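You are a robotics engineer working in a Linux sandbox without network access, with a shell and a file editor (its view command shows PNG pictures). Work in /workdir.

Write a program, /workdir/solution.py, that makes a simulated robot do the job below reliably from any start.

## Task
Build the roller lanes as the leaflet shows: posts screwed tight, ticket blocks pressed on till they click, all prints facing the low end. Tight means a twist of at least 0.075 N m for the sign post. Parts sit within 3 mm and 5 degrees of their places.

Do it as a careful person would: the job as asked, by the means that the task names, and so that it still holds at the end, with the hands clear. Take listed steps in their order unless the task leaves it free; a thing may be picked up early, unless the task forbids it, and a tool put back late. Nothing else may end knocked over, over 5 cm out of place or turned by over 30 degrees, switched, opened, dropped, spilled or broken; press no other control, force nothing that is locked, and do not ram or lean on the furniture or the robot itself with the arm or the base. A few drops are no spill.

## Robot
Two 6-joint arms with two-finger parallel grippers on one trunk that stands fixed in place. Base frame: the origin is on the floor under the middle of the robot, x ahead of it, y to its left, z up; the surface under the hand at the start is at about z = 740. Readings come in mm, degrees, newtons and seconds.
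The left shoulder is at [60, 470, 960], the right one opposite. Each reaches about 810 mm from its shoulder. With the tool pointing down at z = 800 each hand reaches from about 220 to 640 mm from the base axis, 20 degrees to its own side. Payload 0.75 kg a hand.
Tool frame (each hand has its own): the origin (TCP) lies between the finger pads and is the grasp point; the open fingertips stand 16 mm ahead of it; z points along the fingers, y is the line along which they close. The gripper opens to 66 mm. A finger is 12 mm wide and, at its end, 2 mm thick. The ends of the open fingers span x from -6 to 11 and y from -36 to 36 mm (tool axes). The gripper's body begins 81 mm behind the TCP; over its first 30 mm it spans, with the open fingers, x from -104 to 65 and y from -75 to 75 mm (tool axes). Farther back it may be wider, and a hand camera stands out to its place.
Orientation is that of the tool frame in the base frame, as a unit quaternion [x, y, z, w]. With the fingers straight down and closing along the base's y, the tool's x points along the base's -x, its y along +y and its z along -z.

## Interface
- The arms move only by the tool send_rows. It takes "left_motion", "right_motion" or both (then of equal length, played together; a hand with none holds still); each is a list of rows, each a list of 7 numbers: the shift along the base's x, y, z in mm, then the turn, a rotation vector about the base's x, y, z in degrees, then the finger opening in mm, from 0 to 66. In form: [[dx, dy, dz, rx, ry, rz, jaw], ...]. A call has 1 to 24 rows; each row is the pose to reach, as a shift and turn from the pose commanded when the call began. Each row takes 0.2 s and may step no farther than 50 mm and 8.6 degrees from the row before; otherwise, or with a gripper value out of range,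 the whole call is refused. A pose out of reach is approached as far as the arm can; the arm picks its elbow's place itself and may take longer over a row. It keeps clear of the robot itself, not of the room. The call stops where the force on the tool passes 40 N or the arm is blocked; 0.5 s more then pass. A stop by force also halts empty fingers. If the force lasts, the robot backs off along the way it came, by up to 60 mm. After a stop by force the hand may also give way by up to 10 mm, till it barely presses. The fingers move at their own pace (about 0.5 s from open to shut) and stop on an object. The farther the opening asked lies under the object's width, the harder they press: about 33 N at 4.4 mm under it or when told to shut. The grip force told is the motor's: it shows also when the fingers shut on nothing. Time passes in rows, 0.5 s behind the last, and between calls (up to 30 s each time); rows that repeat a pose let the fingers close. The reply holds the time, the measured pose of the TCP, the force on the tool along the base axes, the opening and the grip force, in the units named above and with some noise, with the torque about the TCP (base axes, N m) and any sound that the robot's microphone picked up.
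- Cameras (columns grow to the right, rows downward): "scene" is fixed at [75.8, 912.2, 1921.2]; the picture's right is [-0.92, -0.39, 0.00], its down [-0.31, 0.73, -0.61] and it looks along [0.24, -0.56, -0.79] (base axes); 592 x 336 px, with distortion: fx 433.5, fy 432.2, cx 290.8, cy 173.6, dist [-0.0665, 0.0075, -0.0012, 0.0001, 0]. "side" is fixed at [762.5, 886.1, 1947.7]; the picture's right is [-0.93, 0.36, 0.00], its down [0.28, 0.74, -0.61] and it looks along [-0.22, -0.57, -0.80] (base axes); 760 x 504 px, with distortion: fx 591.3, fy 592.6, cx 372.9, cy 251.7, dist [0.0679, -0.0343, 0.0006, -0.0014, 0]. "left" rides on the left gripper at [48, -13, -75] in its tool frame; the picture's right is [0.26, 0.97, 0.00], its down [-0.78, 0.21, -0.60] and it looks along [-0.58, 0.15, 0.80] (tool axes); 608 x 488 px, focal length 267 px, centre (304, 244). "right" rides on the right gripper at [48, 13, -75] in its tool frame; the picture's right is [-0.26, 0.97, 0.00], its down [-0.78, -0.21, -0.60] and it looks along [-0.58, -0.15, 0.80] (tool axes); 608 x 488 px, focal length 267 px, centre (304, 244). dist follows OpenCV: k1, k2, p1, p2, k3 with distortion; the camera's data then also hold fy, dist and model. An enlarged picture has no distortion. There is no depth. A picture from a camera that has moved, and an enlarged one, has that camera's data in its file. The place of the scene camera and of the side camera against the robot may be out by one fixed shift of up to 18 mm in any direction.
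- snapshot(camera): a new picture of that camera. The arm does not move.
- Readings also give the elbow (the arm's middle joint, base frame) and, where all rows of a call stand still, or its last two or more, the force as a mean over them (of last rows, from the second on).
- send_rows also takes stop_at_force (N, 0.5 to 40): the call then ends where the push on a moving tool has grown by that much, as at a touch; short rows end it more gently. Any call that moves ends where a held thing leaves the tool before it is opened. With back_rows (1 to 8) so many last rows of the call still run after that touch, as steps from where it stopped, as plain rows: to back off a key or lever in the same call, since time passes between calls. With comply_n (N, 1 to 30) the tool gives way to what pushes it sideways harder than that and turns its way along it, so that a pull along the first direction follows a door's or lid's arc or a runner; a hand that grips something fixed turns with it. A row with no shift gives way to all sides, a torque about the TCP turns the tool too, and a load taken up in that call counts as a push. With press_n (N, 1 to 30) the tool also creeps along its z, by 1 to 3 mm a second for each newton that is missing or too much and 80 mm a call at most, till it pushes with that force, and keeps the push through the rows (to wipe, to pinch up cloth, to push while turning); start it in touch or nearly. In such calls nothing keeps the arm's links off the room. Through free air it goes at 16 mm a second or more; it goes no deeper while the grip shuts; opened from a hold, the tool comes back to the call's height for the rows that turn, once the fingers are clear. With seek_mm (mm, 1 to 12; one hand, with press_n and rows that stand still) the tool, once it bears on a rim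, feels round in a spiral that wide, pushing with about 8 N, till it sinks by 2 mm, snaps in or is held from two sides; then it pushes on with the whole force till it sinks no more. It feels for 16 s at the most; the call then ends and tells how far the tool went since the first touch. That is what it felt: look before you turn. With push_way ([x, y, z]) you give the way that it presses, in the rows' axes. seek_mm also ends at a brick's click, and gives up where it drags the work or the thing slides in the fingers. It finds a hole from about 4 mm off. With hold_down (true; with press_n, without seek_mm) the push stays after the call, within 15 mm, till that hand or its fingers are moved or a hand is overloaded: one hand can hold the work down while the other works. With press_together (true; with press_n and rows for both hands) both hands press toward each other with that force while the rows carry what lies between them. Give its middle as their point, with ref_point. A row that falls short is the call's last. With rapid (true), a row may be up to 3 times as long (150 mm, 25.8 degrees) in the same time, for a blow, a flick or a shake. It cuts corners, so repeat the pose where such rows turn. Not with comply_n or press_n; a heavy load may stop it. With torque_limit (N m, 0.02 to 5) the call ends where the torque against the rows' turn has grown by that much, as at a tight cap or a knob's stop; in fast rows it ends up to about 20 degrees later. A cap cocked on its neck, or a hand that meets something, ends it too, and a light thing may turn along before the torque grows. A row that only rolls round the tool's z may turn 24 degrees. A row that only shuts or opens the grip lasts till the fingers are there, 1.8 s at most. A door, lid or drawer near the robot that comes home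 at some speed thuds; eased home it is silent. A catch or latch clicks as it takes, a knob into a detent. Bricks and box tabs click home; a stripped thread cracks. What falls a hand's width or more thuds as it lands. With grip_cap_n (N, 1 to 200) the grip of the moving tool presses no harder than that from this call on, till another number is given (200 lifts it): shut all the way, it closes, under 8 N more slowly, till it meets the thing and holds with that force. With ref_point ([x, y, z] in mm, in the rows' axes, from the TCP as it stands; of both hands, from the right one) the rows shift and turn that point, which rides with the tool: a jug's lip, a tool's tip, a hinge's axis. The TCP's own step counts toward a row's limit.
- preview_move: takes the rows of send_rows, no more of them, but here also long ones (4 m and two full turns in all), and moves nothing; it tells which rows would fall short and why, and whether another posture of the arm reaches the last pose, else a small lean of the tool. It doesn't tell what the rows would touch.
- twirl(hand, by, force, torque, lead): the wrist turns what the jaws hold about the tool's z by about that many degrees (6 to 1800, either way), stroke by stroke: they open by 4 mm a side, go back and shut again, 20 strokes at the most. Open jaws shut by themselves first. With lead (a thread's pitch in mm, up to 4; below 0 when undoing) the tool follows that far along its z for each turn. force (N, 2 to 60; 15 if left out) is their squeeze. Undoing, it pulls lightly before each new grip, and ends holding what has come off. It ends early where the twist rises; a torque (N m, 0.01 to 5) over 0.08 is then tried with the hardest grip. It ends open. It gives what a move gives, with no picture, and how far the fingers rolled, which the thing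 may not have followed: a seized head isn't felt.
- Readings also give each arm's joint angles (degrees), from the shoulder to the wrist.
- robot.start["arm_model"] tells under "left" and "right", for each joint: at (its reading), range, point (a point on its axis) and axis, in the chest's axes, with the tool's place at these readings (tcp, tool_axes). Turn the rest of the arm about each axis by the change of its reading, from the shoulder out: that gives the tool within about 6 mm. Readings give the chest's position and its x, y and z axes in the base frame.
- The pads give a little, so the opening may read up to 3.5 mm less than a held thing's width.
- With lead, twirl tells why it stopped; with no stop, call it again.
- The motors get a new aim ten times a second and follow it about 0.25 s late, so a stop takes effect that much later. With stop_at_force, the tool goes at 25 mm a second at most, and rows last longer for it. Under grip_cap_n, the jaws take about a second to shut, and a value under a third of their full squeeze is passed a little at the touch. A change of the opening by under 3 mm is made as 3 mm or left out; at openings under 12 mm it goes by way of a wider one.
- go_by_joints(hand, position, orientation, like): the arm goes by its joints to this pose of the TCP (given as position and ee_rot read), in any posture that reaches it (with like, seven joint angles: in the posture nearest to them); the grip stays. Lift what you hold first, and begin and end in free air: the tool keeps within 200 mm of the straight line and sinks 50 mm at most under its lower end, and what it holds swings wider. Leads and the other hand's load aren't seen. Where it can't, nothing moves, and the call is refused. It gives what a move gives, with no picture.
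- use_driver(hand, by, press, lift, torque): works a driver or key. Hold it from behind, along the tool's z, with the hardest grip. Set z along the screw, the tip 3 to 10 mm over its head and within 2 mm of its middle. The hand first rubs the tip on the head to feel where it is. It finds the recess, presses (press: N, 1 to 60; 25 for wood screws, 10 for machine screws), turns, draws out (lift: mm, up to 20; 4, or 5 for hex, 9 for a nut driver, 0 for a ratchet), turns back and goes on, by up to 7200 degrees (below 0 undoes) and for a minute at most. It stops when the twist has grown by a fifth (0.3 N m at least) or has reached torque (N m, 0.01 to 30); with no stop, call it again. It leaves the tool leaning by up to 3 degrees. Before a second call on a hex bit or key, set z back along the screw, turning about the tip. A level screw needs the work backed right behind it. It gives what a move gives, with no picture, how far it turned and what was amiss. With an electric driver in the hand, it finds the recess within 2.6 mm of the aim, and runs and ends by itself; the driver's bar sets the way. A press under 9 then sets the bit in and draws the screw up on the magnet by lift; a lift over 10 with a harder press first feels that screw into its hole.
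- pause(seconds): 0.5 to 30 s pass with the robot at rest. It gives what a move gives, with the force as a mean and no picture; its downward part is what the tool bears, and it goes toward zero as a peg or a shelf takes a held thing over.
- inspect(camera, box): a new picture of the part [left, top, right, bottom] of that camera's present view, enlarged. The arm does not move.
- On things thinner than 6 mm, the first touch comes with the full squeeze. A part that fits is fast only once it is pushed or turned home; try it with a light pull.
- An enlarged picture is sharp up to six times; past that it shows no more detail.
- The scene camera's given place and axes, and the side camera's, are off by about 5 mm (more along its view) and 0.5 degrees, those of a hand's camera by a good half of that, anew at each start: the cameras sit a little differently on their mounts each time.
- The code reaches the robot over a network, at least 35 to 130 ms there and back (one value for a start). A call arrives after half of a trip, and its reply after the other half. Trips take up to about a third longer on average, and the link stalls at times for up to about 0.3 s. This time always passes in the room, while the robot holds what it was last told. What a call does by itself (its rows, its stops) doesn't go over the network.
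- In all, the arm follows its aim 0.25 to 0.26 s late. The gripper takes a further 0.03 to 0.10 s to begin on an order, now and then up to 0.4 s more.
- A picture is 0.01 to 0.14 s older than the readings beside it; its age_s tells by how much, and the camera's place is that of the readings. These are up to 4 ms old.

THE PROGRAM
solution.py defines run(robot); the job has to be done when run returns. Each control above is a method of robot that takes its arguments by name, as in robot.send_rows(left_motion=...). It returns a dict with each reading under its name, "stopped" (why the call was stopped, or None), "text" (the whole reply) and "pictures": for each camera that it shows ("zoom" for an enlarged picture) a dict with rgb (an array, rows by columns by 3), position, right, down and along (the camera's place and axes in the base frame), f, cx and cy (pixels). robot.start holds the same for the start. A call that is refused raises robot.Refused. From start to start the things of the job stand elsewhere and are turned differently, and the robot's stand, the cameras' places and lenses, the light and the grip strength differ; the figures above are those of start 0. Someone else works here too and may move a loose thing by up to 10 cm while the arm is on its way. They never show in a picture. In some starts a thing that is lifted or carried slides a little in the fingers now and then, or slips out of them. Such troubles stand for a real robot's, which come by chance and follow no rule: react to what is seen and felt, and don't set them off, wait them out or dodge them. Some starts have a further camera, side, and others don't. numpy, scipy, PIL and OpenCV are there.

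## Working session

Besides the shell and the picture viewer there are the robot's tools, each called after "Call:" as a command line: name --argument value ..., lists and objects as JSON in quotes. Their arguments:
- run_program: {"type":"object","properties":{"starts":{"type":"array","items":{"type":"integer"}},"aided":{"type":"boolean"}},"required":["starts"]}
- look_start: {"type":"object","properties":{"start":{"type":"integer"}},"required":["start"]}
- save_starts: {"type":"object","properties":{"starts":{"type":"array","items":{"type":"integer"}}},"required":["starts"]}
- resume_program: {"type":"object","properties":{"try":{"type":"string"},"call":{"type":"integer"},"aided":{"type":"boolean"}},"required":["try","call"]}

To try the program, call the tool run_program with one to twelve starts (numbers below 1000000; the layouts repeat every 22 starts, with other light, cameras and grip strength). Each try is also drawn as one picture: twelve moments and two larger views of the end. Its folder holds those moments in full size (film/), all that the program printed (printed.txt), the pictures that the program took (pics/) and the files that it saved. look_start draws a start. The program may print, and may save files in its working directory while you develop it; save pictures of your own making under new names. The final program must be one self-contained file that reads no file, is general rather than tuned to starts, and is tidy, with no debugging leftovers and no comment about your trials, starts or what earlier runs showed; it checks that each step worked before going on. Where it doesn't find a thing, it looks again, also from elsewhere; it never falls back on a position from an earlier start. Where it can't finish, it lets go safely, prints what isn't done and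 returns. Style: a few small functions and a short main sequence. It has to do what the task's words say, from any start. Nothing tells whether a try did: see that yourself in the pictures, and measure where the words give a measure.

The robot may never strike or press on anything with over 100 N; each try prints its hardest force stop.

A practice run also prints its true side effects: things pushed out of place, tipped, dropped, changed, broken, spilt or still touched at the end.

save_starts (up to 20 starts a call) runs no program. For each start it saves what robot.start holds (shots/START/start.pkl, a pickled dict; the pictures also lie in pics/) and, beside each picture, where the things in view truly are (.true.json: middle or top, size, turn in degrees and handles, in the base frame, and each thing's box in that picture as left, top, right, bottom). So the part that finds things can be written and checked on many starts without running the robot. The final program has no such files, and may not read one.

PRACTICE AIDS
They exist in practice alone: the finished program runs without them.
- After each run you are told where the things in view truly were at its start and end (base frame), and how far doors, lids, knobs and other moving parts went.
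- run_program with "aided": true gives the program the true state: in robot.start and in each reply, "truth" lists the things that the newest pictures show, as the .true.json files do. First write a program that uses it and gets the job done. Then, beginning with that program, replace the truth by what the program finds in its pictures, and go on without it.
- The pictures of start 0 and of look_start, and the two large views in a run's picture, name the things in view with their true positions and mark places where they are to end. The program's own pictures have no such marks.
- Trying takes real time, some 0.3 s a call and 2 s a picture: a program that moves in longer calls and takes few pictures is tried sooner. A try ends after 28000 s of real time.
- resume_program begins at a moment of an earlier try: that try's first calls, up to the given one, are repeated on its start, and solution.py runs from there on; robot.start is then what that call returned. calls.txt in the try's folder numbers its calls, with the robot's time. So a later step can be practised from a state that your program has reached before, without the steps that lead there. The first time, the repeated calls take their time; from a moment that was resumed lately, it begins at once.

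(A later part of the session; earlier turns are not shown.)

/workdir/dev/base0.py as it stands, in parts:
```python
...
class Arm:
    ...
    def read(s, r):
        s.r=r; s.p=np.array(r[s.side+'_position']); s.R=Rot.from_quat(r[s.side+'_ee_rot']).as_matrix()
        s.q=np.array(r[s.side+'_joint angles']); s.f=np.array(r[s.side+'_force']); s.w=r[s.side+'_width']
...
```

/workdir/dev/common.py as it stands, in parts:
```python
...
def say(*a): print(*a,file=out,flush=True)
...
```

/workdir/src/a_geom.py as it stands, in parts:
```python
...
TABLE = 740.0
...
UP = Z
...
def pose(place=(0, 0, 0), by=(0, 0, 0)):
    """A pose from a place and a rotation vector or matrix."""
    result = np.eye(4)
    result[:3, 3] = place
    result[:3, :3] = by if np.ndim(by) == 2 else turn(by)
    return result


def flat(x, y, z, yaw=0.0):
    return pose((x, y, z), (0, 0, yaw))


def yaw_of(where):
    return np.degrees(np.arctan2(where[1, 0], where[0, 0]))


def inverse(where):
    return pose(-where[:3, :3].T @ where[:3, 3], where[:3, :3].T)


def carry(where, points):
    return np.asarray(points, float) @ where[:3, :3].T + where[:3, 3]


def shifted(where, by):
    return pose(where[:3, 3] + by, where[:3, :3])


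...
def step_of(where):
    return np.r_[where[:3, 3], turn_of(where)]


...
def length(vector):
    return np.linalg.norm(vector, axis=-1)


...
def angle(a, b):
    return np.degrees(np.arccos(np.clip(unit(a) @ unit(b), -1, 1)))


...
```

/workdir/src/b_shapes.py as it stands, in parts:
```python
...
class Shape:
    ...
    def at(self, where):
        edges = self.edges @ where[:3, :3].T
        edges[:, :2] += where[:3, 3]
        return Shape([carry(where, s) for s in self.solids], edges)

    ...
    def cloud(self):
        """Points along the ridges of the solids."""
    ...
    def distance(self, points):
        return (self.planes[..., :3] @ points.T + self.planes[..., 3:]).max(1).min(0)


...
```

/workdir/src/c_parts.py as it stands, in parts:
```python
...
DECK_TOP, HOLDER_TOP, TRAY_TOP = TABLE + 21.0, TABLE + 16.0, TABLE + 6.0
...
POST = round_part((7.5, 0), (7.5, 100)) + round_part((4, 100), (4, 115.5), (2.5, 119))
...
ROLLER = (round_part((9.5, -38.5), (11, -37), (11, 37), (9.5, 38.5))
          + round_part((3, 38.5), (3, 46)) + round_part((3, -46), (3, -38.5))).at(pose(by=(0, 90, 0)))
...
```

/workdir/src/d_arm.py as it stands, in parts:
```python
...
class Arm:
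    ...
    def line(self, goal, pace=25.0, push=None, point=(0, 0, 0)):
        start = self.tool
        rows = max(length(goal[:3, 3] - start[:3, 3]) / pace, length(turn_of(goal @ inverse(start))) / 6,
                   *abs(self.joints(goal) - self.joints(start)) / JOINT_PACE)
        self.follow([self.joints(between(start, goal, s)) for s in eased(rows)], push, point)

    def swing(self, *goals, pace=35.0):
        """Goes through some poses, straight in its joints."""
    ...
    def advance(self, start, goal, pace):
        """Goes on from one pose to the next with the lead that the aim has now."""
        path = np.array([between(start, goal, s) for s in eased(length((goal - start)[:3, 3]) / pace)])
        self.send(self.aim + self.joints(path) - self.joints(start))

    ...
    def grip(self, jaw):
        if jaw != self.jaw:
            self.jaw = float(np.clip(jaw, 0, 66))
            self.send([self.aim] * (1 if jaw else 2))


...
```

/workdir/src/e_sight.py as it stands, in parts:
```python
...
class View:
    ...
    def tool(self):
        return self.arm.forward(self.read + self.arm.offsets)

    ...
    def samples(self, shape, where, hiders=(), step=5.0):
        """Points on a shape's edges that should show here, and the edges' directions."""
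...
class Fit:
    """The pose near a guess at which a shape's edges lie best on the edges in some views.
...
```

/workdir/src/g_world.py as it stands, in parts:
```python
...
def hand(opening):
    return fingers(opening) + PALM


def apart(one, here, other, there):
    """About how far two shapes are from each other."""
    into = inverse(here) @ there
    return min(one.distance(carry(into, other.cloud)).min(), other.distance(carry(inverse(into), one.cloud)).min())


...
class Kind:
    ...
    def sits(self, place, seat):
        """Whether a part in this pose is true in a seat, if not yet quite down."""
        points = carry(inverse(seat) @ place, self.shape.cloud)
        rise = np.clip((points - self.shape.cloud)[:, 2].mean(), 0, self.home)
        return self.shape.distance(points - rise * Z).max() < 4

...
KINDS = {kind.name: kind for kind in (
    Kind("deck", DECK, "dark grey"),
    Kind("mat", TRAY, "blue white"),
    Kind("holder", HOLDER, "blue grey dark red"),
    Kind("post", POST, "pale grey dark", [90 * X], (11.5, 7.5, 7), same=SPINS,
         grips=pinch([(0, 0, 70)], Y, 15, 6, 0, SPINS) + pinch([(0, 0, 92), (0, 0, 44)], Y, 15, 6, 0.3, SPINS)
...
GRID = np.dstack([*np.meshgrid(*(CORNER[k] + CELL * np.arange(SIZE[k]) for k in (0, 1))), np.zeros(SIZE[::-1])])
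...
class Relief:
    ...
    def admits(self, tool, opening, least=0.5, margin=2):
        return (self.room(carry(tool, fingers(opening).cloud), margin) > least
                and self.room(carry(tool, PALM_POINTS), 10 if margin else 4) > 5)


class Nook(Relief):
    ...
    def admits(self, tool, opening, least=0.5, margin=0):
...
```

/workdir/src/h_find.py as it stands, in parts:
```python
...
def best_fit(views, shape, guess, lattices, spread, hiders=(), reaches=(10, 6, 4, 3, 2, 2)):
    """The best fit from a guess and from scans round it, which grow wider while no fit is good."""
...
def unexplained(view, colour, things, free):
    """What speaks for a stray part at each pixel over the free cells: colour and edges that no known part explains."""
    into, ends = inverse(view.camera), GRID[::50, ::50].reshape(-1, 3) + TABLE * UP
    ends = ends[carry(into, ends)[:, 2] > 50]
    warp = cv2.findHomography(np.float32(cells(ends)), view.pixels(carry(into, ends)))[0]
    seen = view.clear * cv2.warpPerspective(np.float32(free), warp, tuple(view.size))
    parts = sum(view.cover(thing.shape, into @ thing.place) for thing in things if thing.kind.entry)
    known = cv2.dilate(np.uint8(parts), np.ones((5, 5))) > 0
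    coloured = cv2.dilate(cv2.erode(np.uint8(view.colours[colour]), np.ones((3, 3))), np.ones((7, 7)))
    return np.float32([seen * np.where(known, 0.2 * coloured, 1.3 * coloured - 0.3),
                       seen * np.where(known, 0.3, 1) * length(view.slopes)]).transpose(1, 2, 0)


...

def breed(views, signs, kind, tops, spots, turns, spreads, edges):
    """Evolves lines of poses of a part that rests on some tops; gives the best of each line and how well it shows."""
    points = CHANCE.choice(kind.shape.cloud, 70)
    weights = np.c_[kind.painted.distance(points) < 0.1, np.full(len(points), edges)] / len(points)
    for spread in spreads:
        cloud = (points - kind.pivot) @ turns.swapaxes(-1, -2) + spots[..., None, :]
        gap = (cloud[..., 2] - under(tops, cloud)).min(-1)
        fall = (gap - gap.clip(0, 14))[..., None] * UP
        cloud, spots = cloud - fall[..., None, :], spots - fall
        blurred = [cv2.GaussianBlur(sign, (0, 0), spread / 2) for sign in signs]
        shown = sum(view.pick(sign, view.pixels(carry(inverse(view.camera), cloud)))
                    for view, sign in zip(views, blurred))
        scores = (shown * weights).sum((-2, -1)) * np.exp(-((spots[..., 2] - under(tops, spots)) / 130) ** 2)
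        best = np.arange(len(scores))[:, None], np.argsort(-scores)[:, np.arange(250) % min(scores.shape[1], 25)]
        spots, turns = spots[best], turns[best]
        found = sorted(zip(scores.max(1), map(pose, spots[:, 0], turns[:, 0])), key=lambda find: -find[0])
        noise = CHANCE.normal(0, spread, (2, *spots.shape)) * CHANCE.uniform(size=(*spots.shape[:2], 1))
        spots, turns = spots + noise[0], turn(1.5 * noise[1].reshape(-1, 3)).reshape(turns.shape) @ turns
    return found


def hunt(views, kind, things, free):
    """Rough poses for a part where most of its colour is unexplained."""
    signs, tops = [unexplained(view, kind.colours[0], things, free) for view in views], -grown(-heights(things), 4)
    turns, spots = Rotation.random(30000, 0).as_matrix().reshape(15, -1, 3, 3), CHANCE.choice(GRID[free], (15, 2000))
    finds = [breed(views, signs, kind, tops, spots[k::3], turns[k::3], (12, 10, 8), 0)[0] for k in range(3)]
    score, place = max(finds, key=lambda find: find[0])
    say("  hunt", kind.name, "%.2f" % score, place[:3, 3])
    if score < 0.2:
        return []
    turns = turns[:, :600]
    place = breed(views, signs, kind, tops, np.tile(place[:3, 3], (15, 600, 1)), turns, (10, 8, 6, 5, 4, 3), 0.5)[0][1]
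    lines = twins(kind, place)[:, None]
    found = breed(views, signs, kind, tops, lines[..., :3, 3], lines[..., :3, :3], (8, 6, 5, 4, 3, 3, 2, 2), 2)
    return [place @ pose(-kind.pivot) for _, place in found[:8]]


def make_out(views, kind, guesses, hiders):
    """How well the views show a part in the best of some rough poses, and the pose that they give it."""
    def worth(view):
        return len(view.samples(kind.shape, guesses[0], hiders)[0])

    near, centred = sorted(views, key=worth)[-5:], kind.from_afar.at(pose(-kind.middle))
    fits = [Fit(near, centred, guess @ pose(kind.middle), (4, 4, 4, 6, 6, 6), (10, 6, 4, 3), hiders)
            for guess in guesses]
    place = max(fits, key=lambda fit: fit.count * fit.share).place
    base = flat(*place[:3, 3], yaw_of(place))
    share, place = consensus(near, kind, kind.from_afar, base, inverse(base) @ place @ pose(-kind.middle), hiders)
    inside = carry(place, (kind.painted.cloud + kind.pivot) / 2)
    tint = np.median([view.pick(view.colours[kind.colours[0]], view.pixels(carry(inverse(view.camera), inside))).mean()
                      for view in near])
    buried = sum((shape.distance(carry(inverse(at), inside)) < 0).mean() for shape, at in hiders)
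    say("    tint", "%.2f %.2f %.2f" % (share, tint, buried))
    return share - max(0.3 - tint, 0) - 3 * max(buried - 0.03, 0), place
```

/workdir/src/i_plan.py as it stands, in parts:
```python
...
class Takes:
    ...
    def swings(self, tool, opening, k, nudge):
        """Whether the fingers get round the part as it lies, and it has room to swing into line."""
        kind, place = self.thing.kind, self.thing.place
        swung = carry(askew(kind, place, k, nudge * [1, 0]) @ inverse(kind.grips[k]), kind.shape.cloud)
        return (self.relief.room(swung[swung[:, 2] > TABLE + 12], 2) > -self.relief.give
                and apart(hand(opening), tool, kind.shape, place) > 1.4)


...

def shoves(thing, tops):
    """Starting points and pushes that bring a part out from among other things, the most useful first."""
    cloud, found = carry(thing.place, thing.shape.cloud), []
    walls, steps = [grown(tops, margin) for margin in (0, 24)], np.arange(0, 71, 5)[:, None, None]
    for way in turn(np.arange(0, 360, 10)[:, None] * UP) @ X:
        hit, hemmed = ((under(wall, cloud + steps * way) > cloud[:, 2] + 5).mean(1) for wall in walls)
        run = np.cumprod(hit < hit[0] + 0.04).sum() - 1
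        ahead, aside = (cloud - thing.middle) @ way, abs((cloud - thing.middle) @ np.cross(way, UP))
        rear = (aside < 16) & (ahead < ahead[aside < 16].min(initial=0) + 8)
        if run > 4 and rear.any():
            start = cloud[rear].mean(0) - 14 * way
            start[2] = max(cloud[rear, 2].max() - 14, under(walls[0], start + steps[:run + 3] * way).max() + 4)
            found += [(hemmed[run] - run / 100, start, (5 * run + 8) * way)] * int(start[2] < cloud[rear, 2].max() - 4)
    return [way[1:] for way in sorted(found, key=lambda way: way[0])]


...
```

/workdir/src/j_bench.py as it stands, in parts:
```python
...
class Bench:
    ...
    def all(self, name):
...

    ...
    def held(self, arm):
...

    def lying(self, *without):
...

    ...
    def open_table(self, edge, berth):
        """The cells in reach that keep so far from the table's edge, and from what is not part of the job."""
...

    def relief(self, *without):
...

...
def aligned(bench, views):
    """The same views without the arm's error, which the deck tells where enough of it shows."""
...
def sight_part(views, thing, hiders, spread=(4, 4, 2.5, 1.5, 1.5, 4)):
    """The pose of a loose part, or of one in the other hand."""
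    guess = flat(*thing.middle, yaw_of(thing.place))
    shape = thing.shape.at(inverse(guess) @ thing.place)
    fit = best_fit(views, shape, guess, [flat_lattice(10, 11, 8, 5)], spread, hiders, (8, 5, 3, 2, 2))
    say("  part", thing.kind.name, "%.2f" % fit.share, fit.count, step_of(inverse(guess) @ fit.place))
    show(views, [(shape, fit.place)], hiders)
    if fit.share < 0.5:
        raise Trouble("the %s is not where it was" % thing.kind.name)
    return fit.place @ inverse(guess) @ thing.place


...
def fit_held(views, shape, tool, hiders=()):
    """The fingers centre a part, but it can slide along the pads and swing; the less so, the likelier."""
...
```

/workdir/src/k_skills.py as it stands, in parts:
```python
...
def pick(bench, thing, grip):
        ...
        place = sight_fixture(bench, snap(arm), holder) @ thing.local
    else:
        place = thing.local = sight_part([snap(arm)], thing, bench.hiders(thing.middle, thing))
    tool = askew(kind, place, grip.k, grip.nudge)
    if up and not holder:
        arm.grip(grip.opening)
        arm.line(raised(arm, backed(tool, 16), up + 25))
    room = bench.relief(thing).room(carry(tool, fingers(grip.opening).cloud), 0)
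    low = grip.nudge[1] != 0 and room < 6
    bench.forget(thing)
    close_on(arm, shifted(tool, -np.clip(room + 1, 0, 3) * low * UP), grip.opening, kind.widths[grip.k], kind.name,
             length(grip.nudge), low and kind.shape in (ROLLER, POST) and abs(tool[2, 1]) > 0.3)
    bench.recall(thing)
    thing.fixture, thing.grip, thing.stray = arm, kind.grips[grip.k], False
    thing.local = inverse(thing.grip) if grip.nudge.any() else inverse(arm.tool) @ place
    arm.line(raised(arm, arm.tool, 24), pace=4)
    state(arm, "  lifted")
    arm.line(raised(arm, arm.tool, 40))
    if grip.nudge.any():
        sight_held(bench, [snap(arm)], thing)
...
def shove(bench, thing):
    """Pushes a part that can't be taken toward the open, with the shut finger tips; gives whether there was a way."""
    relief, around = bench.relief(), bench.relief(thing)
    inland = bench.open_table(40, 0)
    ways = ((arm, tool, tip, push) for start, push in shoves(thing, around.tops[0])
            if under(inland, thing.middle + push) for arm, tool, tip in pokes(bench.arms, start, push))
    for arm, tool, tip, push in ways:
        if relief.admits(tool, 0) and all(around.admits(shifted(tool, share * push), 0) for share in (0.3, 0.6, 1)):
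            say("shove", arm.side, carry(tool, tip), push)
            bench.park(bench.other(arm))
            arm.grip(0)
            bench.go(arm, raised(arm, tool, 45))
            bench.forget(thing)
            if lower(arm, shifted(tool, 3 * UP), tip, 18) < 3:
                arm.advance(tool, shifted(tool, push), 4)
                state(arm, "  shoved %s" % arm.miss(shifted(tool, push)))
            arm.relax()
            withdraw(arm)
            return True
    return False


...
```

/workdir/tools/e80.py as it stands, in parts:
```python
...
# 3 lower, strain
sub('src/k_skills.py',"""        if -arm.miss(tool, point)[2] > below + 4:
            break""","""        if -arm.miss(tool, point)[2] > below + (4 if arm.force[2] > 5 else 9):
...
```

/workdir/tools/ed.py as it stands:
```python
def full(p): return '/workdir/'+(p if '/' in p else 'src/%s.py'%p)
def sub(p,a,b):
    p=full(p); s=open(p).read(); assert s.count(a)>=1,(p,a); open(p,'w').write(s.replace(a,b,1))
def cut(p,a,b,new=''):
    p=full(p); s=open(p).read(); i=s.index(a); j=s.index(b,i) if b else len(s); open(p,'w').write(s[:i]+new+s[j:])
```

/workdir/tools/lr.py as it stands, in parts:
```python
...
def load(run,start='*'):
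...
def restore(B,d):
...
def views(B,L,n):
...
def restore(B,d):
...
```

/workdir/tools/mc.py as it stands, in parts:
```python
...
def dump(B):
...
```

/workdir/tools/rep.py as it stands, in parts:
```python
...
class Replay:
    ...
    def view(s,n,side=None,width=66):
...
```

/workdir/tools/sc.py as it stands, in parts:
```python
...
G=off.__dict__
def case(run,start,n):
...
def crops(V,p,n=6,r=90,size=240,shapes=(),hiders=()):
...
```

View /workdir/tmp/m.jpg

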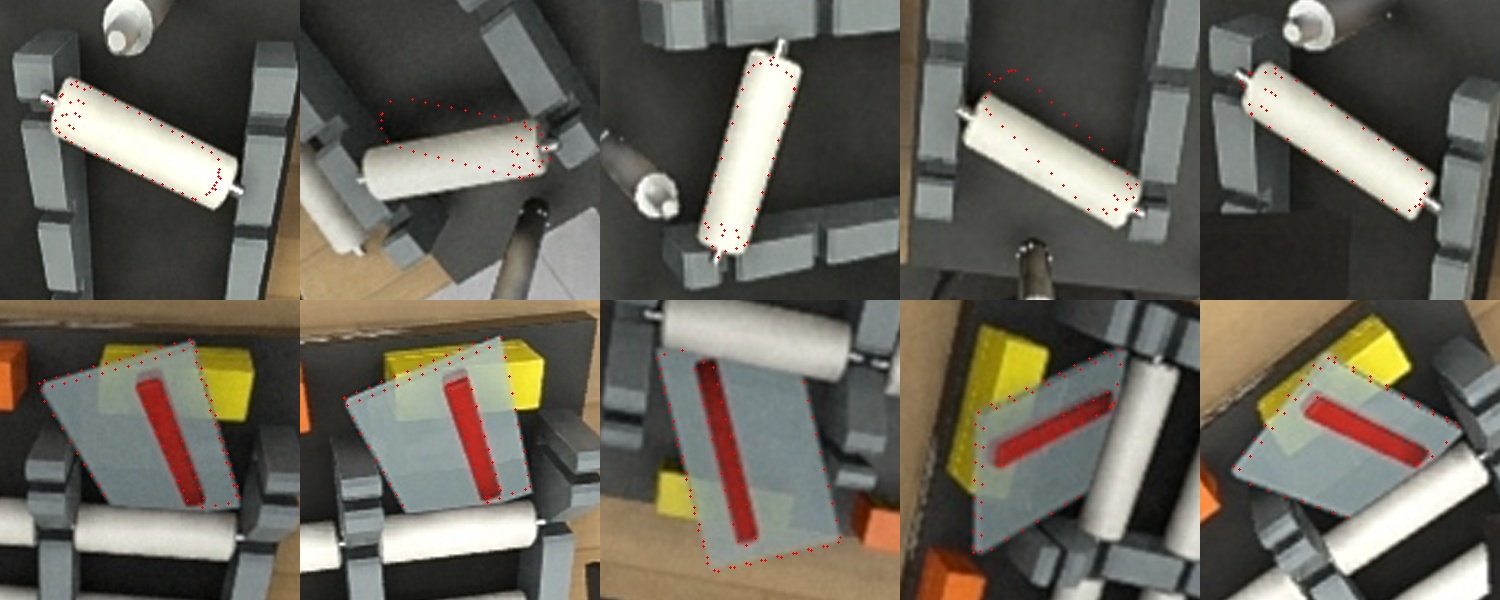

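```bash
cd /workdir/tools; cat cases.py | head -30; ls ../tmp/cases* 2>/dev/null | head -70 | tr '\n' ' '; cat > t160.py <<'E'
"""list of run 51 stray cases with the truth"""
from sc import *
NAMES={'post':'sign post','rail':'side rail','roller':'roller','stop':'front stop','header':'header sign'}
out=[]
for start in (122,27,29,34,40,42):
    d,B,L=load(51,start); txt=open(d+'/out.txt').read()
    for m in re.finditer(r'  stray (\D+) (-?[\d.]+) .*\n    \[s(\d+)\]',txt):
        n=int(m[3]); kind=KINDS[m[1]]; place=[e for e in L if e['kind']=='show' and e['n']==n][0]['places'][0]
        T=[e for e in L if e['kind']=='truth' and e['n']>=n][:1]
        off=min([length(carry(place,kind.middle)-t['centre']) for e in T for t in e['truth'] if NAMES.get(kind.name,'?') in t['name']],default=-1)
        print('%d:%d'%(start,n),kind.name,m[2],carry(place,kind.middle).round().astype(int).tolist(),'%.0f'%off,end=' | ')
E
python3 t160.py
```

```text
from lr import *
import off
def case(tag):
    f='../tmp/case_%s.pkl'%tag; B=Bench(FakeRobot(0)); restore(B,f); c=pickle.load(open(f,'rb')); A=dict(zip(('left','right'),B.arms))
    V=[view_of(A,e) for e in c['raw']]; near=length((GRID-(*c['at'],0))[...,:2])<220
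    return B,V,KINDS[c['name']],near,c['true']
122:57 header 0.68 [540, -530, 765] 6 | 122:58 rail 0.75 [419, 97, 769] 2 | 122:69 header 0.81 [540, -530, 765] 6 | 122:70 roller 0.84 [529, 134, 773] 6 | 122:85 header 0.81 [540, -530, 765] 6 | 122:86 roller 0.84 [492, 105, 772] 7 | 122:122 header 0.73 [539, -529, 768] 7 | 122:140 orange block 0.97 [418, -68, 755] -1 | 122:152 header 0.80 [539, -530, 766] 6 | 122:153 stop 0.25 [494, -339, 771] 50 | 122:162 header 0.69 [540, -530, 766] 7 | 122:163 stop 0.22 [646, -189, 765] 330 | 122:166 stop 0.27 [646, -189, 762] 331 | 122:169 stop 0.24 [490, -341, 769] 369 | 122:172 stop 0.36 [639, -193, 773] 326 | 27:32 rail 0.87 [434, -24, 770] 2 | 27:53 roller 0.88 [398, -55, 772] 5 | 27:67 roller 0.86 [377, 135, 751] 6 | 27:99 roller 0.88 [441, 133, 751] 7 | 27:102 roller 0.87 [379, 134, 752] 6 | 27:105 roller 0.91 [448, 134, 751] 8 | 27:108 roller 0.85 [395, 134, 751] 6 | 29:23 rail 0.70 [484, -89, 801] 8 | 29:27 rail 0.86 [479, -90, 801] 7 | 29:46 roller 0.81 [516, -6, 773] 3 | 29:66 roller 0.91 [405, 2, 772] 3 | 29:67 roller 0.88 [405, 2, 772] 3 | 29:109 yellow block 0.98 [293, -11, 778] -1 | 29:122 orange block 0.98 [297, -107, 777] -1 | 29:132 stop 0.53 [309, -20, 796] 12 | 29:144 stop 0.10 [337, -17, 799] 21 | 29:147 stop 0.25 [331, -3, 797] 21 | 29:150 stop 0.59 [320, 1, 805] 25 | 29:151 stop 0.55 [321, 1, 812] 30 | 29:154 stop 0.66 [318, -19, 792] 3 | 29:155 stop 0.78 [317, -17, 789] 2 | 29:171 header 0.84 [576, -70, 782] 4 | 29:176 header 0.94 [603, -57, 778] 44 | 29:181 header 0.85 [604, -66, 777] 5 | 29:182 header 1.01 [603, -65, 778] 4 | 34:28 post 0.69 [569, 73, 768] 398 | 34:46 post 0.67 [881, 755, 752] 773 | 40:36 rail 0.89 [476, -5, 774] 5 | 40:54 roller 0.84 [357, 143, 750] 5 | 40:68 roller 0.85 [356, 143, 750] 6 | 40:69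 roller 0.49 [341, 42, 795] 15 | 40:98 roller 0.59 [333, 45, 797] 8 | 40:101 roller 0.75 [778, 30, 752] 305 | 42:12 roller 0.86 [289, 271, 752] 3 | 42:13 post 0.56 [507, 225, 772] 448 | 42:26 roller 0.83 [287, 271, 754] 4 | 42:27 post 0.54 [668, 566, 751] 468 | 42:30 roller 0.89 [288, 272, 754] 4 | 42:31 post 0.57 [686, 728, 748] 628 | 42:34 roller 0.83 [287, 271, 753] 3 | 42:35 post 0.66 [503, 229, 772] 125 | 42:36 post 0.65 [840, 779, 748] 726 | 42:39 roller 0.85 [288, 272, 753] 3 | 42:40 post 0.70 [500, 227, 772] 124 | 42:41 post 0.62 [504, 228, 771] 124 | 
```

```bash
cd /workdir/tools; cat > hb.py <<'E'
"""hunt benchmark: hb.py part parts seeds"""
from sc import *
CASES=[(122,58,'rail',(419,97,769)),(122,70,'roller',(529,134,773)),(122,86,'roller',(492,105,772)),(122,140,'orange block',(418,-68,755)),(27,32,'rail',(434,-24,770)),(27,53,'roller',(398,-55,772)),(27,67,'roller',(377,135,751)),
(29,23,'rail',(479,-90,801)),(29,46,'roller',(516,-6,773)),(29,109,'yellow block',(293,-11,778)),(29,122,'orange block',(297,-107,777)),(29,132,'stop',(317,-17,790)),(29,150,'stop',(317,-17,790)),(29,151,'stop',(317,-17,790)),(29,154,'stop',(317,-17,790)),
(29,171,'header',(576,-70,782)),(34,28,'post',(569,73,769)),(40,36,'rail',(476,-5,774)),(40,69,'roller',(339,44,803)),(40,98,'roller',(339,44,803)),(42,13,'post',(503,227,769)),(42,35,'post',(503,227,769))]
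def prepared(start,n):
    B,V=case(51,start,n); f='../tmp/al_%d_%d.pkl'%(start,n)
    if not os.path.exists(f): pickle.dump([v.read for v in aligned(B,V)],open(f,'wb'))
    for v,r in zip(V,pickle.load(open(f,'rb'))): v.read=r
    return B,V
if __name__=='__main__':
    part,parts,seeds=map(int,sys.argv[1:4])
    for start,n,name,p in [c for c in CASES if not sys.argv[4:] or c[2] in sys.argv[4:]][part::parts]:
        B,V=prepared(start,n); kind=KINDS[name]; things=B.lying(); hid=[(t.shape,t.place) for t in things]; p=np.array(p,float); res=[]; t0=time.time()
        for seed in range(seeds):
            G['CHANCE']=np.random.default_rng(seed)
            g=hunt(V,kind,things,B.open_table(0,30)*(length((GRID-p-(20,20,0))[...,:2])<220))
            s,place=make_out(V,kind,g,hid) if g else (0,np.eye(4)); res.append('%.2f/%d'%(s,length(carry(place,kind.middle)-p)))
        print(start,n,name,*res,'%ds'%((time.time()-t0)/seeds),flush=True)
E
cat > hb.sh <<'E'
#!/bin/bash
export OMP_NUM_THREADS=1 OPENBLAS_NUM_THREADS=1
python3 hb.py 0 2 "$@" > ../tmp/a.txt 2>&1 & python3 hb.py 1 2 "$@" > ../tmp/b.txt 2>&1; wait; sort -k3,3 ../tmp/a.txt ../tmp/b.txt | tr '\n' '|'
E
chmod +x hb.sh; time ./hb.sh 2
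```

```text
29 171 header 0.71/12 0.63/22 17s|122 140 orange block 0.72/3 0.98/0 16s|29 122 orange block 0.99/0 0.96/0 16s|34 28 post 0.84/4 0.77/4 16s|42 13 post 0.91/3 0.90/2 17s|42 35 post 0.91/3 0.93/2 16s|122 58 rail 0.69/0 0.71/0 18s|27 32 rail 0.86/0 0.85/0 17s|29 23 rail 0.84/2 0.83/17 17s|40 36 rail 0.89/0 0.89/0 17s|122 70 roller 0.39/196 0.37/199 16s|122 86 roller -0.24/11 -0.45/9 16s|27 53 roller 0.90/0 0.86/0 16s|27 67 roller 0.80/0 0.81/0 16s|29 46 roller 0.84/1 0.83/0 16s|40 69 roller 0.58/3 0.53/7 17s|40 98 roller 0.55/7 0.49/8 16s|29 132 stop 0.70/4 0.61/6 16s|29 150 stop 0.61/2 0.67/1 16s|29 151 stop 0.56/7 0.59/4 16s|29 154 stop 0.52/23 0.65/1 15s|29 109 yellow block 0.73/1 0.99/1 16s|
real	8m14.492s
user	15m18.925s
sys	0m43.694s
```

```bash
cd /workdir/tools; python3 - <<'E'
from ed import *
sub('h_find',"fall = (gap - gap.clip(0, 14))[..., None] * UP","fall = (gap - gap.clip(0, 70 if edges else 14))[..., None] * UP")
sub('h_find',"""    turns = turns[:, :600]
""","""    turns, tops = turns[:, :600], tops.clip(TABLE, DECK_TOP)
""")
E
time ./hb.sh 2
```

```text
29 171 header 0.72/15 0.84/14 18s|122 140 orange block 0.72/3 0.98/0 16s|29 122 orange block 0.99/0 0.96/0 17s|34 28 post 0.84/4 0.77/4 17s|42 13 post 0.91/3 0.90/2 16s|42 35 post 0.91/3 0.93/2 16s|122 58 rail 0.77/0 0.75/0 17s|27 32 rail 0.86/0 0.85/0 18s|29 23 rail 0.85/2 0.80/18 16s|40 36 rail 0.89/0 0.89/0 17s|122 70 roller 0.39/196 0.37/193 16s|122 86 roller -0.59/13 -0.20/11 17s|27 53 roller 0.90/0 0.90/0 16s|27 67 roller 0.80/0 0.88/0 17s|29 46 roller 0.84/0 0.83/0 16s|40 69 roller 0.53/7 0.53/7 16s|40 98 roller 0.48/6 0.51/6 16s|29 132 stop 0.78/2 0.61/4 17s|29 150 stop 0.70/2 0.66/1 17s|29 151 stop 0.76/1 0.62/6 17s|29 154 stop 0.67/1 0.66/2 17s|29 109 yellow block 0.73/1 0.99/1 16s|
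real	6m22.828s
user	12m4.140s
sys	0m20.726s
```

```bash
cd /workdir/tools; cat > hv.py <<'E'
from hb import *
rows=[]
G['say']=lambda *a:print(*a,end='',flush=True) if a[0].strip() in('hunt','tint') else None
for a in sys.argv[1:]:
    start,n,seed=map(int,a.split(':')); _,_,name,p=[c for c in CASES if c[:2]==(start,n)][0]
    B,V=prepared(start,n); kind=KINDS[name]; things=B.lying(); hid=[(t.shape,t.place) for t in things]; p=np.array(p,float); G['CHANCE']=np.random.default_rng(seed)
    g=hunt(V,kind,things,B.open_table(0,30)*(length((GRID-p-(20,20,0))[...,:2])<220)); s,place=make_out(V,kind,g,hid)
    near=sorted(V,key=lambda v:len(v.samples(kind.shape,pose(p) if length(place[:3,3]-p)>90 else place,hid)[0]))[-5:]
    print(carry(place,kind.middle),[(v.arm.side[0],'%.2f'%(f:=Fit([v],kind.shape,place,(3,3,3,2,2,2),(5,3,2),hid)).share,f.count) for v in near])
    rows.append(crops(near,p,5,65,260,[(kind.shape,place)],hid))
cv2.imwrite('../tmp/m.jpg',np.vstack(rows))
E
python3 hv.py 40:69:0 122:70:0 122:86:0 122:140:0 29:132:1
```

```text
  hunt roller 7.10 [338.18  42.01 795.75]    tint 0.53 1.00 0.00[340.73  44.07 796.21] [('l', '0.32', 12), ('l', '0.56', 23), ('l', '0.59', 24), ('r', '0.48', 23), ('l', '0.38', 21)]
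  hunt roller 3.07 [712.17 219.81 773.87]    tint 0.39 0.49 0.00[706.39 218.83 775.37] [('l', '0.29', 9), ('l', '0.26', 11), ('l', '0.37', 10), ('l', '0.30', 10), ('l', '0.00', 0)]
  hunt roller 2.39 [494.18 100.7  794.91]    tint 0.11 0.00 0.16[500.   112.59 765.12] [('l', '0.09', 4), ('l', '0.11', 5), ('l', '0.11', 5), ('l', '0.10', 5), ('l', '0.13', 7)]
  hunt orange block 9.24 [417.2  -71.53 757.43]    tint 0.72 1.00 0.00[418.42 -71.03 754.17] [('l', '0.80', 44), ('l', '0.78', 46), ('r', '0.81', 46), ('l', '0.69', 42), ('l', '0.74', 51)]
  hunt stop 1.94 [312.48  -9.48 804.24]    tint 0.61 0.77 0.00[314.9  -18.55 793.7 ] [('l', '0.63', 39), ('l', '0.69', 54), ('r', '0.46', 32), ('r', '0.70', 46), ('l', '0.49', 43)]
```

View /workdir/tmp/m.jpg

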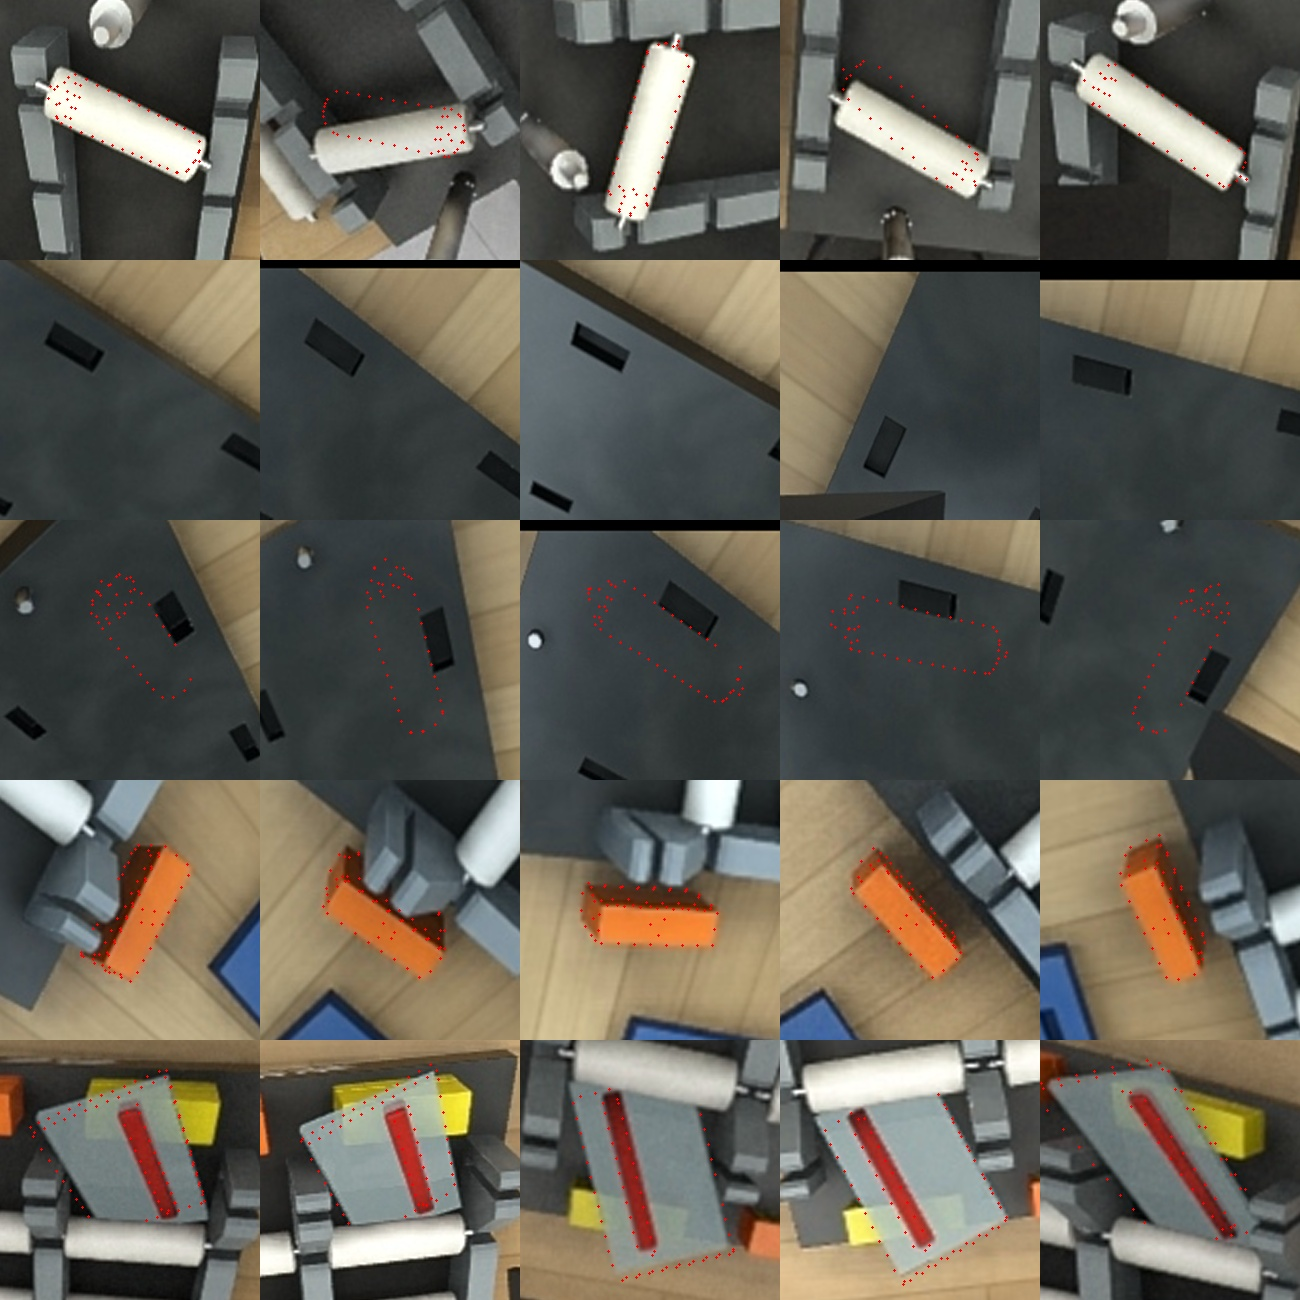

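```bash
cd /workdir/tools; python3 - <<'E'
from ed import *
sub('tools/hb.py',"(122,70,'roller',(529,134,773)),(122,86,'roller',(492,105,772)),","")
sub('h_find','''    return np.float32([seen * np.where(known, 0.2 * coloured, 1.3 * coloured - 0.3),
                       seen * np.where(known, 0.3, 1) * length(view.slopes)]).transpose(1, 2, 0)
''','''    signs = [~known * (1.3 * coloured - 0.3), known * coloured, np.where(known, 0.3, 1) * length(view.slopes)]
    return np.float32(seen * signs).transpose(1, 2, 0)
''')
sub('h_find','''    """What speaks for a stray part at each pixel over the free cells: colour and edges that no known part explains."""''',
'''    """What speaks for a stray part at each pixel over the free cells: its colour off and on known parts, and edges."""''')
sub('h_find',"def breed(views, signs, kind, tops, spots, turns, spreads, edges):","def breed(views, signs, kind, tops, spots, turns, spreads, trusts, play=70):")
sub('h_find',"""    weights = np.c_[kind.painted.distance(points) < 0.1, np.full(len(points), edges)] / len(points)
""","""    weights = np.where(kind.painted.distance(points)[:, None] < 0.1, trusts, trusts * Z) / len(points)
""")
sub('h_find',"gap.clip(0, 70 if edges else 14)","gap.clip(0, play)")
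sub('h_find',"(12, 10, 8), 0)[0] for k in range(3)]","(12, 10, 8), (1, 0.2, 0), 14)[0]\n             for k in range(3)]")
sub('h_find',"""    place = breed(views, signs, kind, tops, np.tile(place[:3, 3], (15, 600, 1)), turns, (10, 8, 6, 5, 4, 3), 0.5)[0][1]
""","""    place = breed(views, signs, kind, tops, spots, turns, (10, 8, 6, 5, 4, 3), (1, 0.4, 0.5))[0][1]
""")
sub('h_find',"    turns, tops = turns[:, :600], tops.clip(TABLE, DECK_TOP)\n","    spots, turns, tops = np.tile(place[:3, 3], (15, 600, 1)), turns[:, :600], tops.clip(TABLE, DECK_TOP)\n")
sub('h_find',"(8, 6, 5, 4, 3, 3, 2, 2), 2)","(8, 6, 5, 4, 3, 3, 2, 2), (1, 0.8, 2))")
cut('h_find','''    near, centred = sorted(views''','''    base = flat(*place[:3, 3], yaw_of(place))''','''    def best(starts):
        fits = [Fit(near, centred, start, (4, 4, 4, 6, 6, 6), (10, 6, 4, 3), hiders) for start in starts]
        return max(fits, key=lambda fit: fit.count * fit.share).place

    near, centred = sorted(views, key=worth)[-5:], kind.from_afar.at(pose(-kind.middle))
    place = best(guesses @ pose(kind.middle))
    place = best([place @ pose(by=by) for by in 14 * np.r_[np.eye(3), -np.eye(3), [0 * X]]])
''')
E
time ./hb.sh 2
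```

```text
29 171 header 0.66/11 0.97/2 19s|122 140 orange block 0.72/0 0.97/0 18s|29 122 orange block 0.99/0 0.95/0 18s|34 28 post 0.83/4 0.75/4 18s|42 13 post 0.88/2 0.90/2 19s|42 35 post 0.93/3 0.92/2 19s|122 58 rail 0.69/0 0.79/0 19s|27 32 rail 0.85/0 0.84/0 19s|29 23 rail 0.87/2 0.83/17 19s|40 36 rail 0.89/0 0.88/0 20s|27 53 roller 0.88/0 0.87/0 18s|27 67 roller 0.81/0 0.85/0 19s|29 46 roller 0.88/0 0.85/0 19s|40 69 roller 0.83/8 0.81/8 19s|40 98 roller 0.88/5 0.90/5 19s|29 132 stop 0.78/1 0.79/1 19s|29 150 stop 0.70/1 0.67/2 18s|29 151 stop 0.77/1 0.76/2 19s|29 154 stop 0.68/1 0.68/0 18s|29 109 yellow block 0.69/1 1.05/1 18s|
real	6m27.143s
user	12m9.110s
sys	0m23.514s
```

```bash
cd /workdir/tools; sed -i 's/crops(near,p,5,65,260/crops(near,p,5,length(kind.shape.cloud-kind.middle).max()+20,260/' hv.py; python3 hv.py 29:23:0 29:23:1 29:171:0
```

```text
  hunt rail 6.94 [482.6  -91.49 804.69]    tint 0.87 0.71 0.00[481.03 -90.23 800.74] [('r', '0.78', 122), ('l', '0.84', 133), ('r', '0.86', 144), ('r', '0.83', 143), ('r', '0.88', 198)]
  hunt rail 6.51 [479.72 -93.45 805.15]    tint 0.83 0.74 0.00[480.88 -89.22 783.62] [('l', '0.69', 72), ('r', '0.75', 79), ('r', '0.68', 77), ('r', '0.74', 78), ('r', '0.75', 109)]
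  hunt header 6.90 [558.56 -74.58 805.74]    tint 0.66 1.00 0.00[574.61 -76.42 791.84] [('l', '0.47', 63), ('r', '0.72', 110), ('r', '0.79', 129), ('r', '0.73', 131), ('r', '0.76', 165)]
```

View /workdir/tmp/m.jpg

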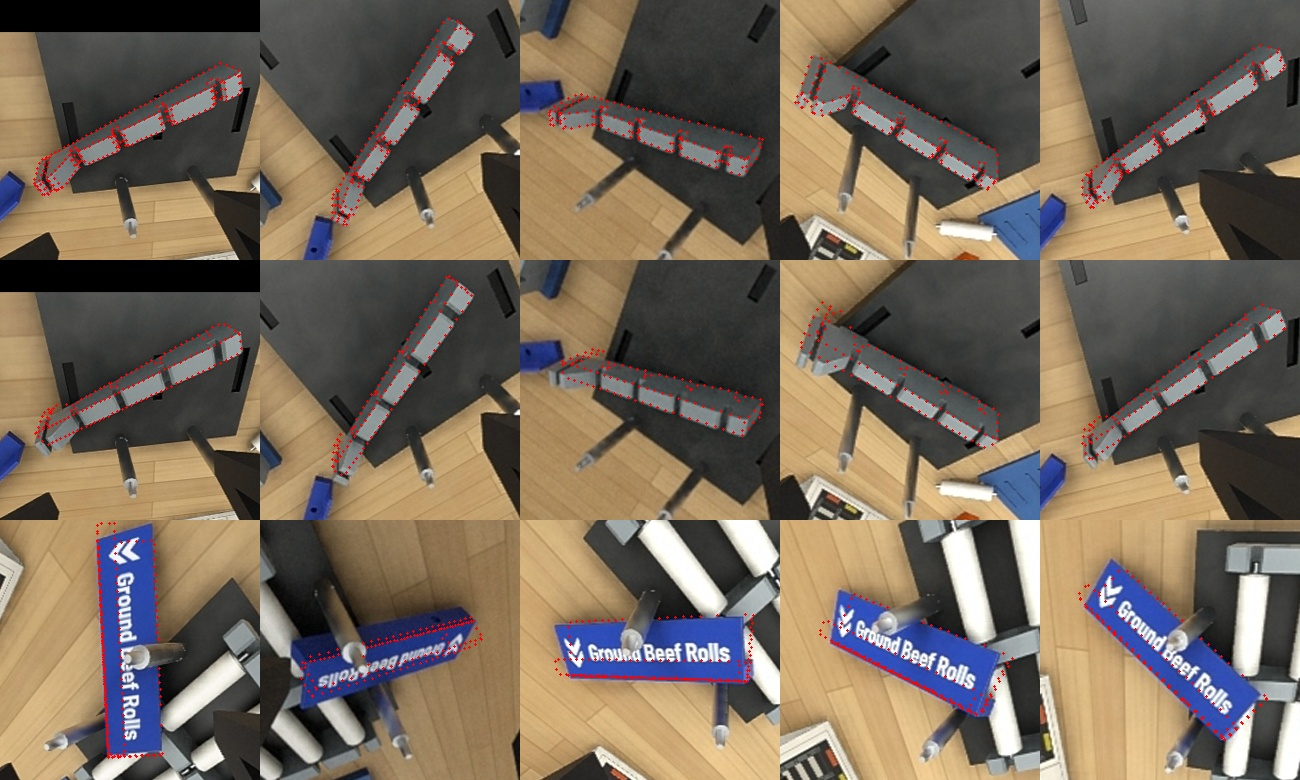

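```bash
cd /workdir/tools; python3 - <<'E'
from ed import *
sub('h_find',"""    return [place @ pose(-kind.pivot) for _, place in found[:8]]
""","""    places = [place @ pose(-kind.pivot) for _, place in found]
    return [place for k, place in enumerate(places) if not any(kind.sits(place, other) for other in places[:k])][:12]
""")
E
time ./hb.sh 4 rail header stop post
```

```text
29 171 header 0.66/11 0.99/1 0.82/0 0.69/2 18s|34 28 post 0.77/3 0.77/4 0.78/3 0.76/2 16s|42 13 post 0.92/2 0.93/2 0.91/2 0.89/2 17s|42 35 post 0.95/2 0.93/2 0.93/2 0.81/6 16s|122 58 rail 0.69/0 0.79/0 0.72/0 0.75/0 21s|27 32 rail 0.85/0 0.84/0 0.86/0 0.84/0 21s|29 23 rail 0.87/2 0.85/2 0.85/1 0.87/2 19s|40 36 rail 0.89/0 0.88/0 0.89/0 0.89/0 18s|29 132 stop 0.78/1 0.79/1 0.78/1 0.76/0 19s|29 150 stop 0.73/1 0.67/0 0.68/2 0.67/0 18s|29 151 stop 0.77/1 0.76/2 0.77/2 0.80/1 18s|29 154 stop 0.68/1 0.65/2 0.69/1 0.67/2 17s|
real	7m28.737s
user	14m7.234s
sys	0m26.566s
```

```bash
cd /workdir/tools; python3 - <<'E'
from ed import *
sub('i_plan','''        """Whether the fingers get round the part as it lies, and it has room to swing into line."""''','''        """Whether the fingers get round the part as it lies and round nothing else, and it has room to swing."""''')
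sub('i_plan','''                and apart(hand(opening), tool, kind.shape, place) > 1.4)''','''                and apart(hand(opening), tool, kind.shape, place) > 1.4
                and all(self.relief.admits(tool, less, -5, 0) for less in range(opening - 9, kind.widths[k] + 3, -9)))''')
sub('k_skills','''             length(grip.nudge), low and kind.shape in (ROLLER, POST) and abs(tool[2, 1]) > 0.3)''','''             length(grip.nudge) * (not rolls), low and rolls and abs(tool[2, 1]) > 0.3)''')
sub('k_skills',"    low = grip.nudge[1] != 0 and room < 6\n","    low, rolls = grip.nudge[1] != 0 and room < 6, kind.shape in (ROLLER, POST)\n")
sub('j_bench','''    say("  part", thing.kind.name,''','''    if fit.share < 0.5 and thing.fixture:
        swung = fit_held(views, thing.shape.at(thing.local), thing.fixture.tool, hiders).place
        fit = best_fit(views, shape, swung @ inverse(thing.fixture.tool) @ guess, [], spread, hiders)
    say("  part", thing.kind.name,''')
sub('j_bench',"fit = best_fit(views, shape, swung @ inverse(thing.fixture.tool) @ guess, [], spread, hiders)","fit = Fit(views, shape, swung @ inverse(thing.fixture.tool) @ guess, spread, (12, 8, 5, 3, 2, 2), hiders)")
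sub('i_plan','''def shoves(thing, tops):
    """Starting points and pushes that bring a part out from among other things, the most useful first."""''','''def shoves(thing, tops, traces):
    """Starting points and pushes that bring a part into the open, and not back where it was, the most useful first."""''')
sub('i_plan','''            found += [(hemmed[run] - run / 100, start, (5 * run + 8) * way)] * int(start[2] < cloud[rear, 2].max() - 4)''','''            back = any(angle(spot - thing.middle, way) < 45 for spot in traces if length(spot - thing.middle) < 100)
            if start[2] < cloud[rear, 2].max() - 4:
                found.append((hemmed[run] - run / 100 + back, start, (5 * run + 8) * way))''')
sub('k_skills','''    inland = bench.open_table(40, 0)
    ways = ((arm, tool, tip, push) for start, push in shoves(thing, around.tops[0])''','''    inland, traces = bench.open_table(40, 0), bench.traces[thing.kind.name][-1:]
    ways = ((arm, tool, tip, push) for start, push in shoves(thing, around.tops[0], traces)''')
sub('k_skills','''                arm.advance(tool, shifted(tool, push), 4)
''','''                arm.advance(tool, shifted(tool, push), 4)
                bench.troubles = min(bench.troubles, 1)
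''')
E
cat > t161.py <<'E'
from sc import *
G['say']=lambda *a:print(*a,flush=True)
d,B,L=load(51,34); restore(B,sorted(glob.glob(d+'/tr*.pkl'))[1]); t=B.held(B.arms[0]); g=B.arms[0]
v=views(B,L,32)[-1]; print(step_of(inverse(t.place)@sight_part([v],t,[(hand(round(g.width)), g.tool)], (4, 4, 4, 1.5, 1.5, 1.5))))
B,V=case(51,27,102); cv2.imwrite('../tmp/m.jpg',crops(V,np.array([400,134,751.]),4,170,330))
E
python3 t161.py; cat mcr.sh; sed -n 1,40p mc3.py
```

```text
  part post 0.84 64 [ 1.79 -3.28  4.5  12.88  5.28  0.49]
[-5.57  6.69  0.29 10.1   9.59 -0.13]
#!/bin/bash
# rerun the cases of a result file that were not plain picks
cd /workdir/tools; export OMP_NUM_THREADS=1 OPENBLAS_NUM_THREADS=1
L=($(grep -v "| pick |\|floor" $1 | grep '|' | awk '{print $1":"$2}')); A=(); B=(); for i in ${!L[@]}; do if ((i%2)); then B+=(${L[i]}); else A+=(${L[i]}); fi; done
(python3 mc2.py 0 ${A[@]} > ../tmp/a.txt 2>&1 & python3 mc2.py 0 ${B[@]} > ../tmp/b.txt 2>&1; wait); cat ../tmp/a.txt ../tmp/b.txt > $2
grep -v "| pick |" $2 | sed 's/\. */ /g; s/  */ /g; s/the .* \(is out\|lay\)/\1/' | sort -t'|' -k2,3
from mc2 import *
def top(B,T,size=300,span=190):
    im=np.full((size,size,3),230,np.uint8); c=T.middle[:2]; f=size/2/span
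    px=lambda P:np.int32(np.c_[-(P[:,1]-c[1]),-(P[:,0]-c[0])]*f+size/2)
    so=[(carry(t.place,s),t is T) for t in B.lying() for s in t.shape.solids]
    for s,me in sorted(so,key=lambda x:x[0][:,2].max()):
        g=int(np.clip(200-(s[:,2].max()-740)*1.6,0,255)); cv2.fillConvexPoly(im,cv2.convexHull(px(s)),(0,0,255) if me else (g,g,g))
    for a in B.arms: cv2.line(im,tuple(px(T.middle[None])[0]),tuple(px(a.shoulder[None])[0]),(255,0,0),1)
    cv2.putText(im,'%d %d'%tuple(length((a.shoulder-T.middle)[:2]) for a in B.arms),(4,size-6),0,.5,(255,0,0),1)
    return im
if __name__=='__main__':
    ims=[]
    for a in sys.argv[1:]:
        B,T,z=scene(*map(int,a.split(':'))); im=top(B,T); cv2.putText(im,a,(4,16),0,.5,(0,100,0),2); ims.append(im)
    ims+=[ims[0]*0]*(-len(ims)%5); cv2.imwrite('../tmp/m.jpg',np.vstack([np.hstack(ims[i:i+5]) for i in range(0,len(ims),5)]))
```

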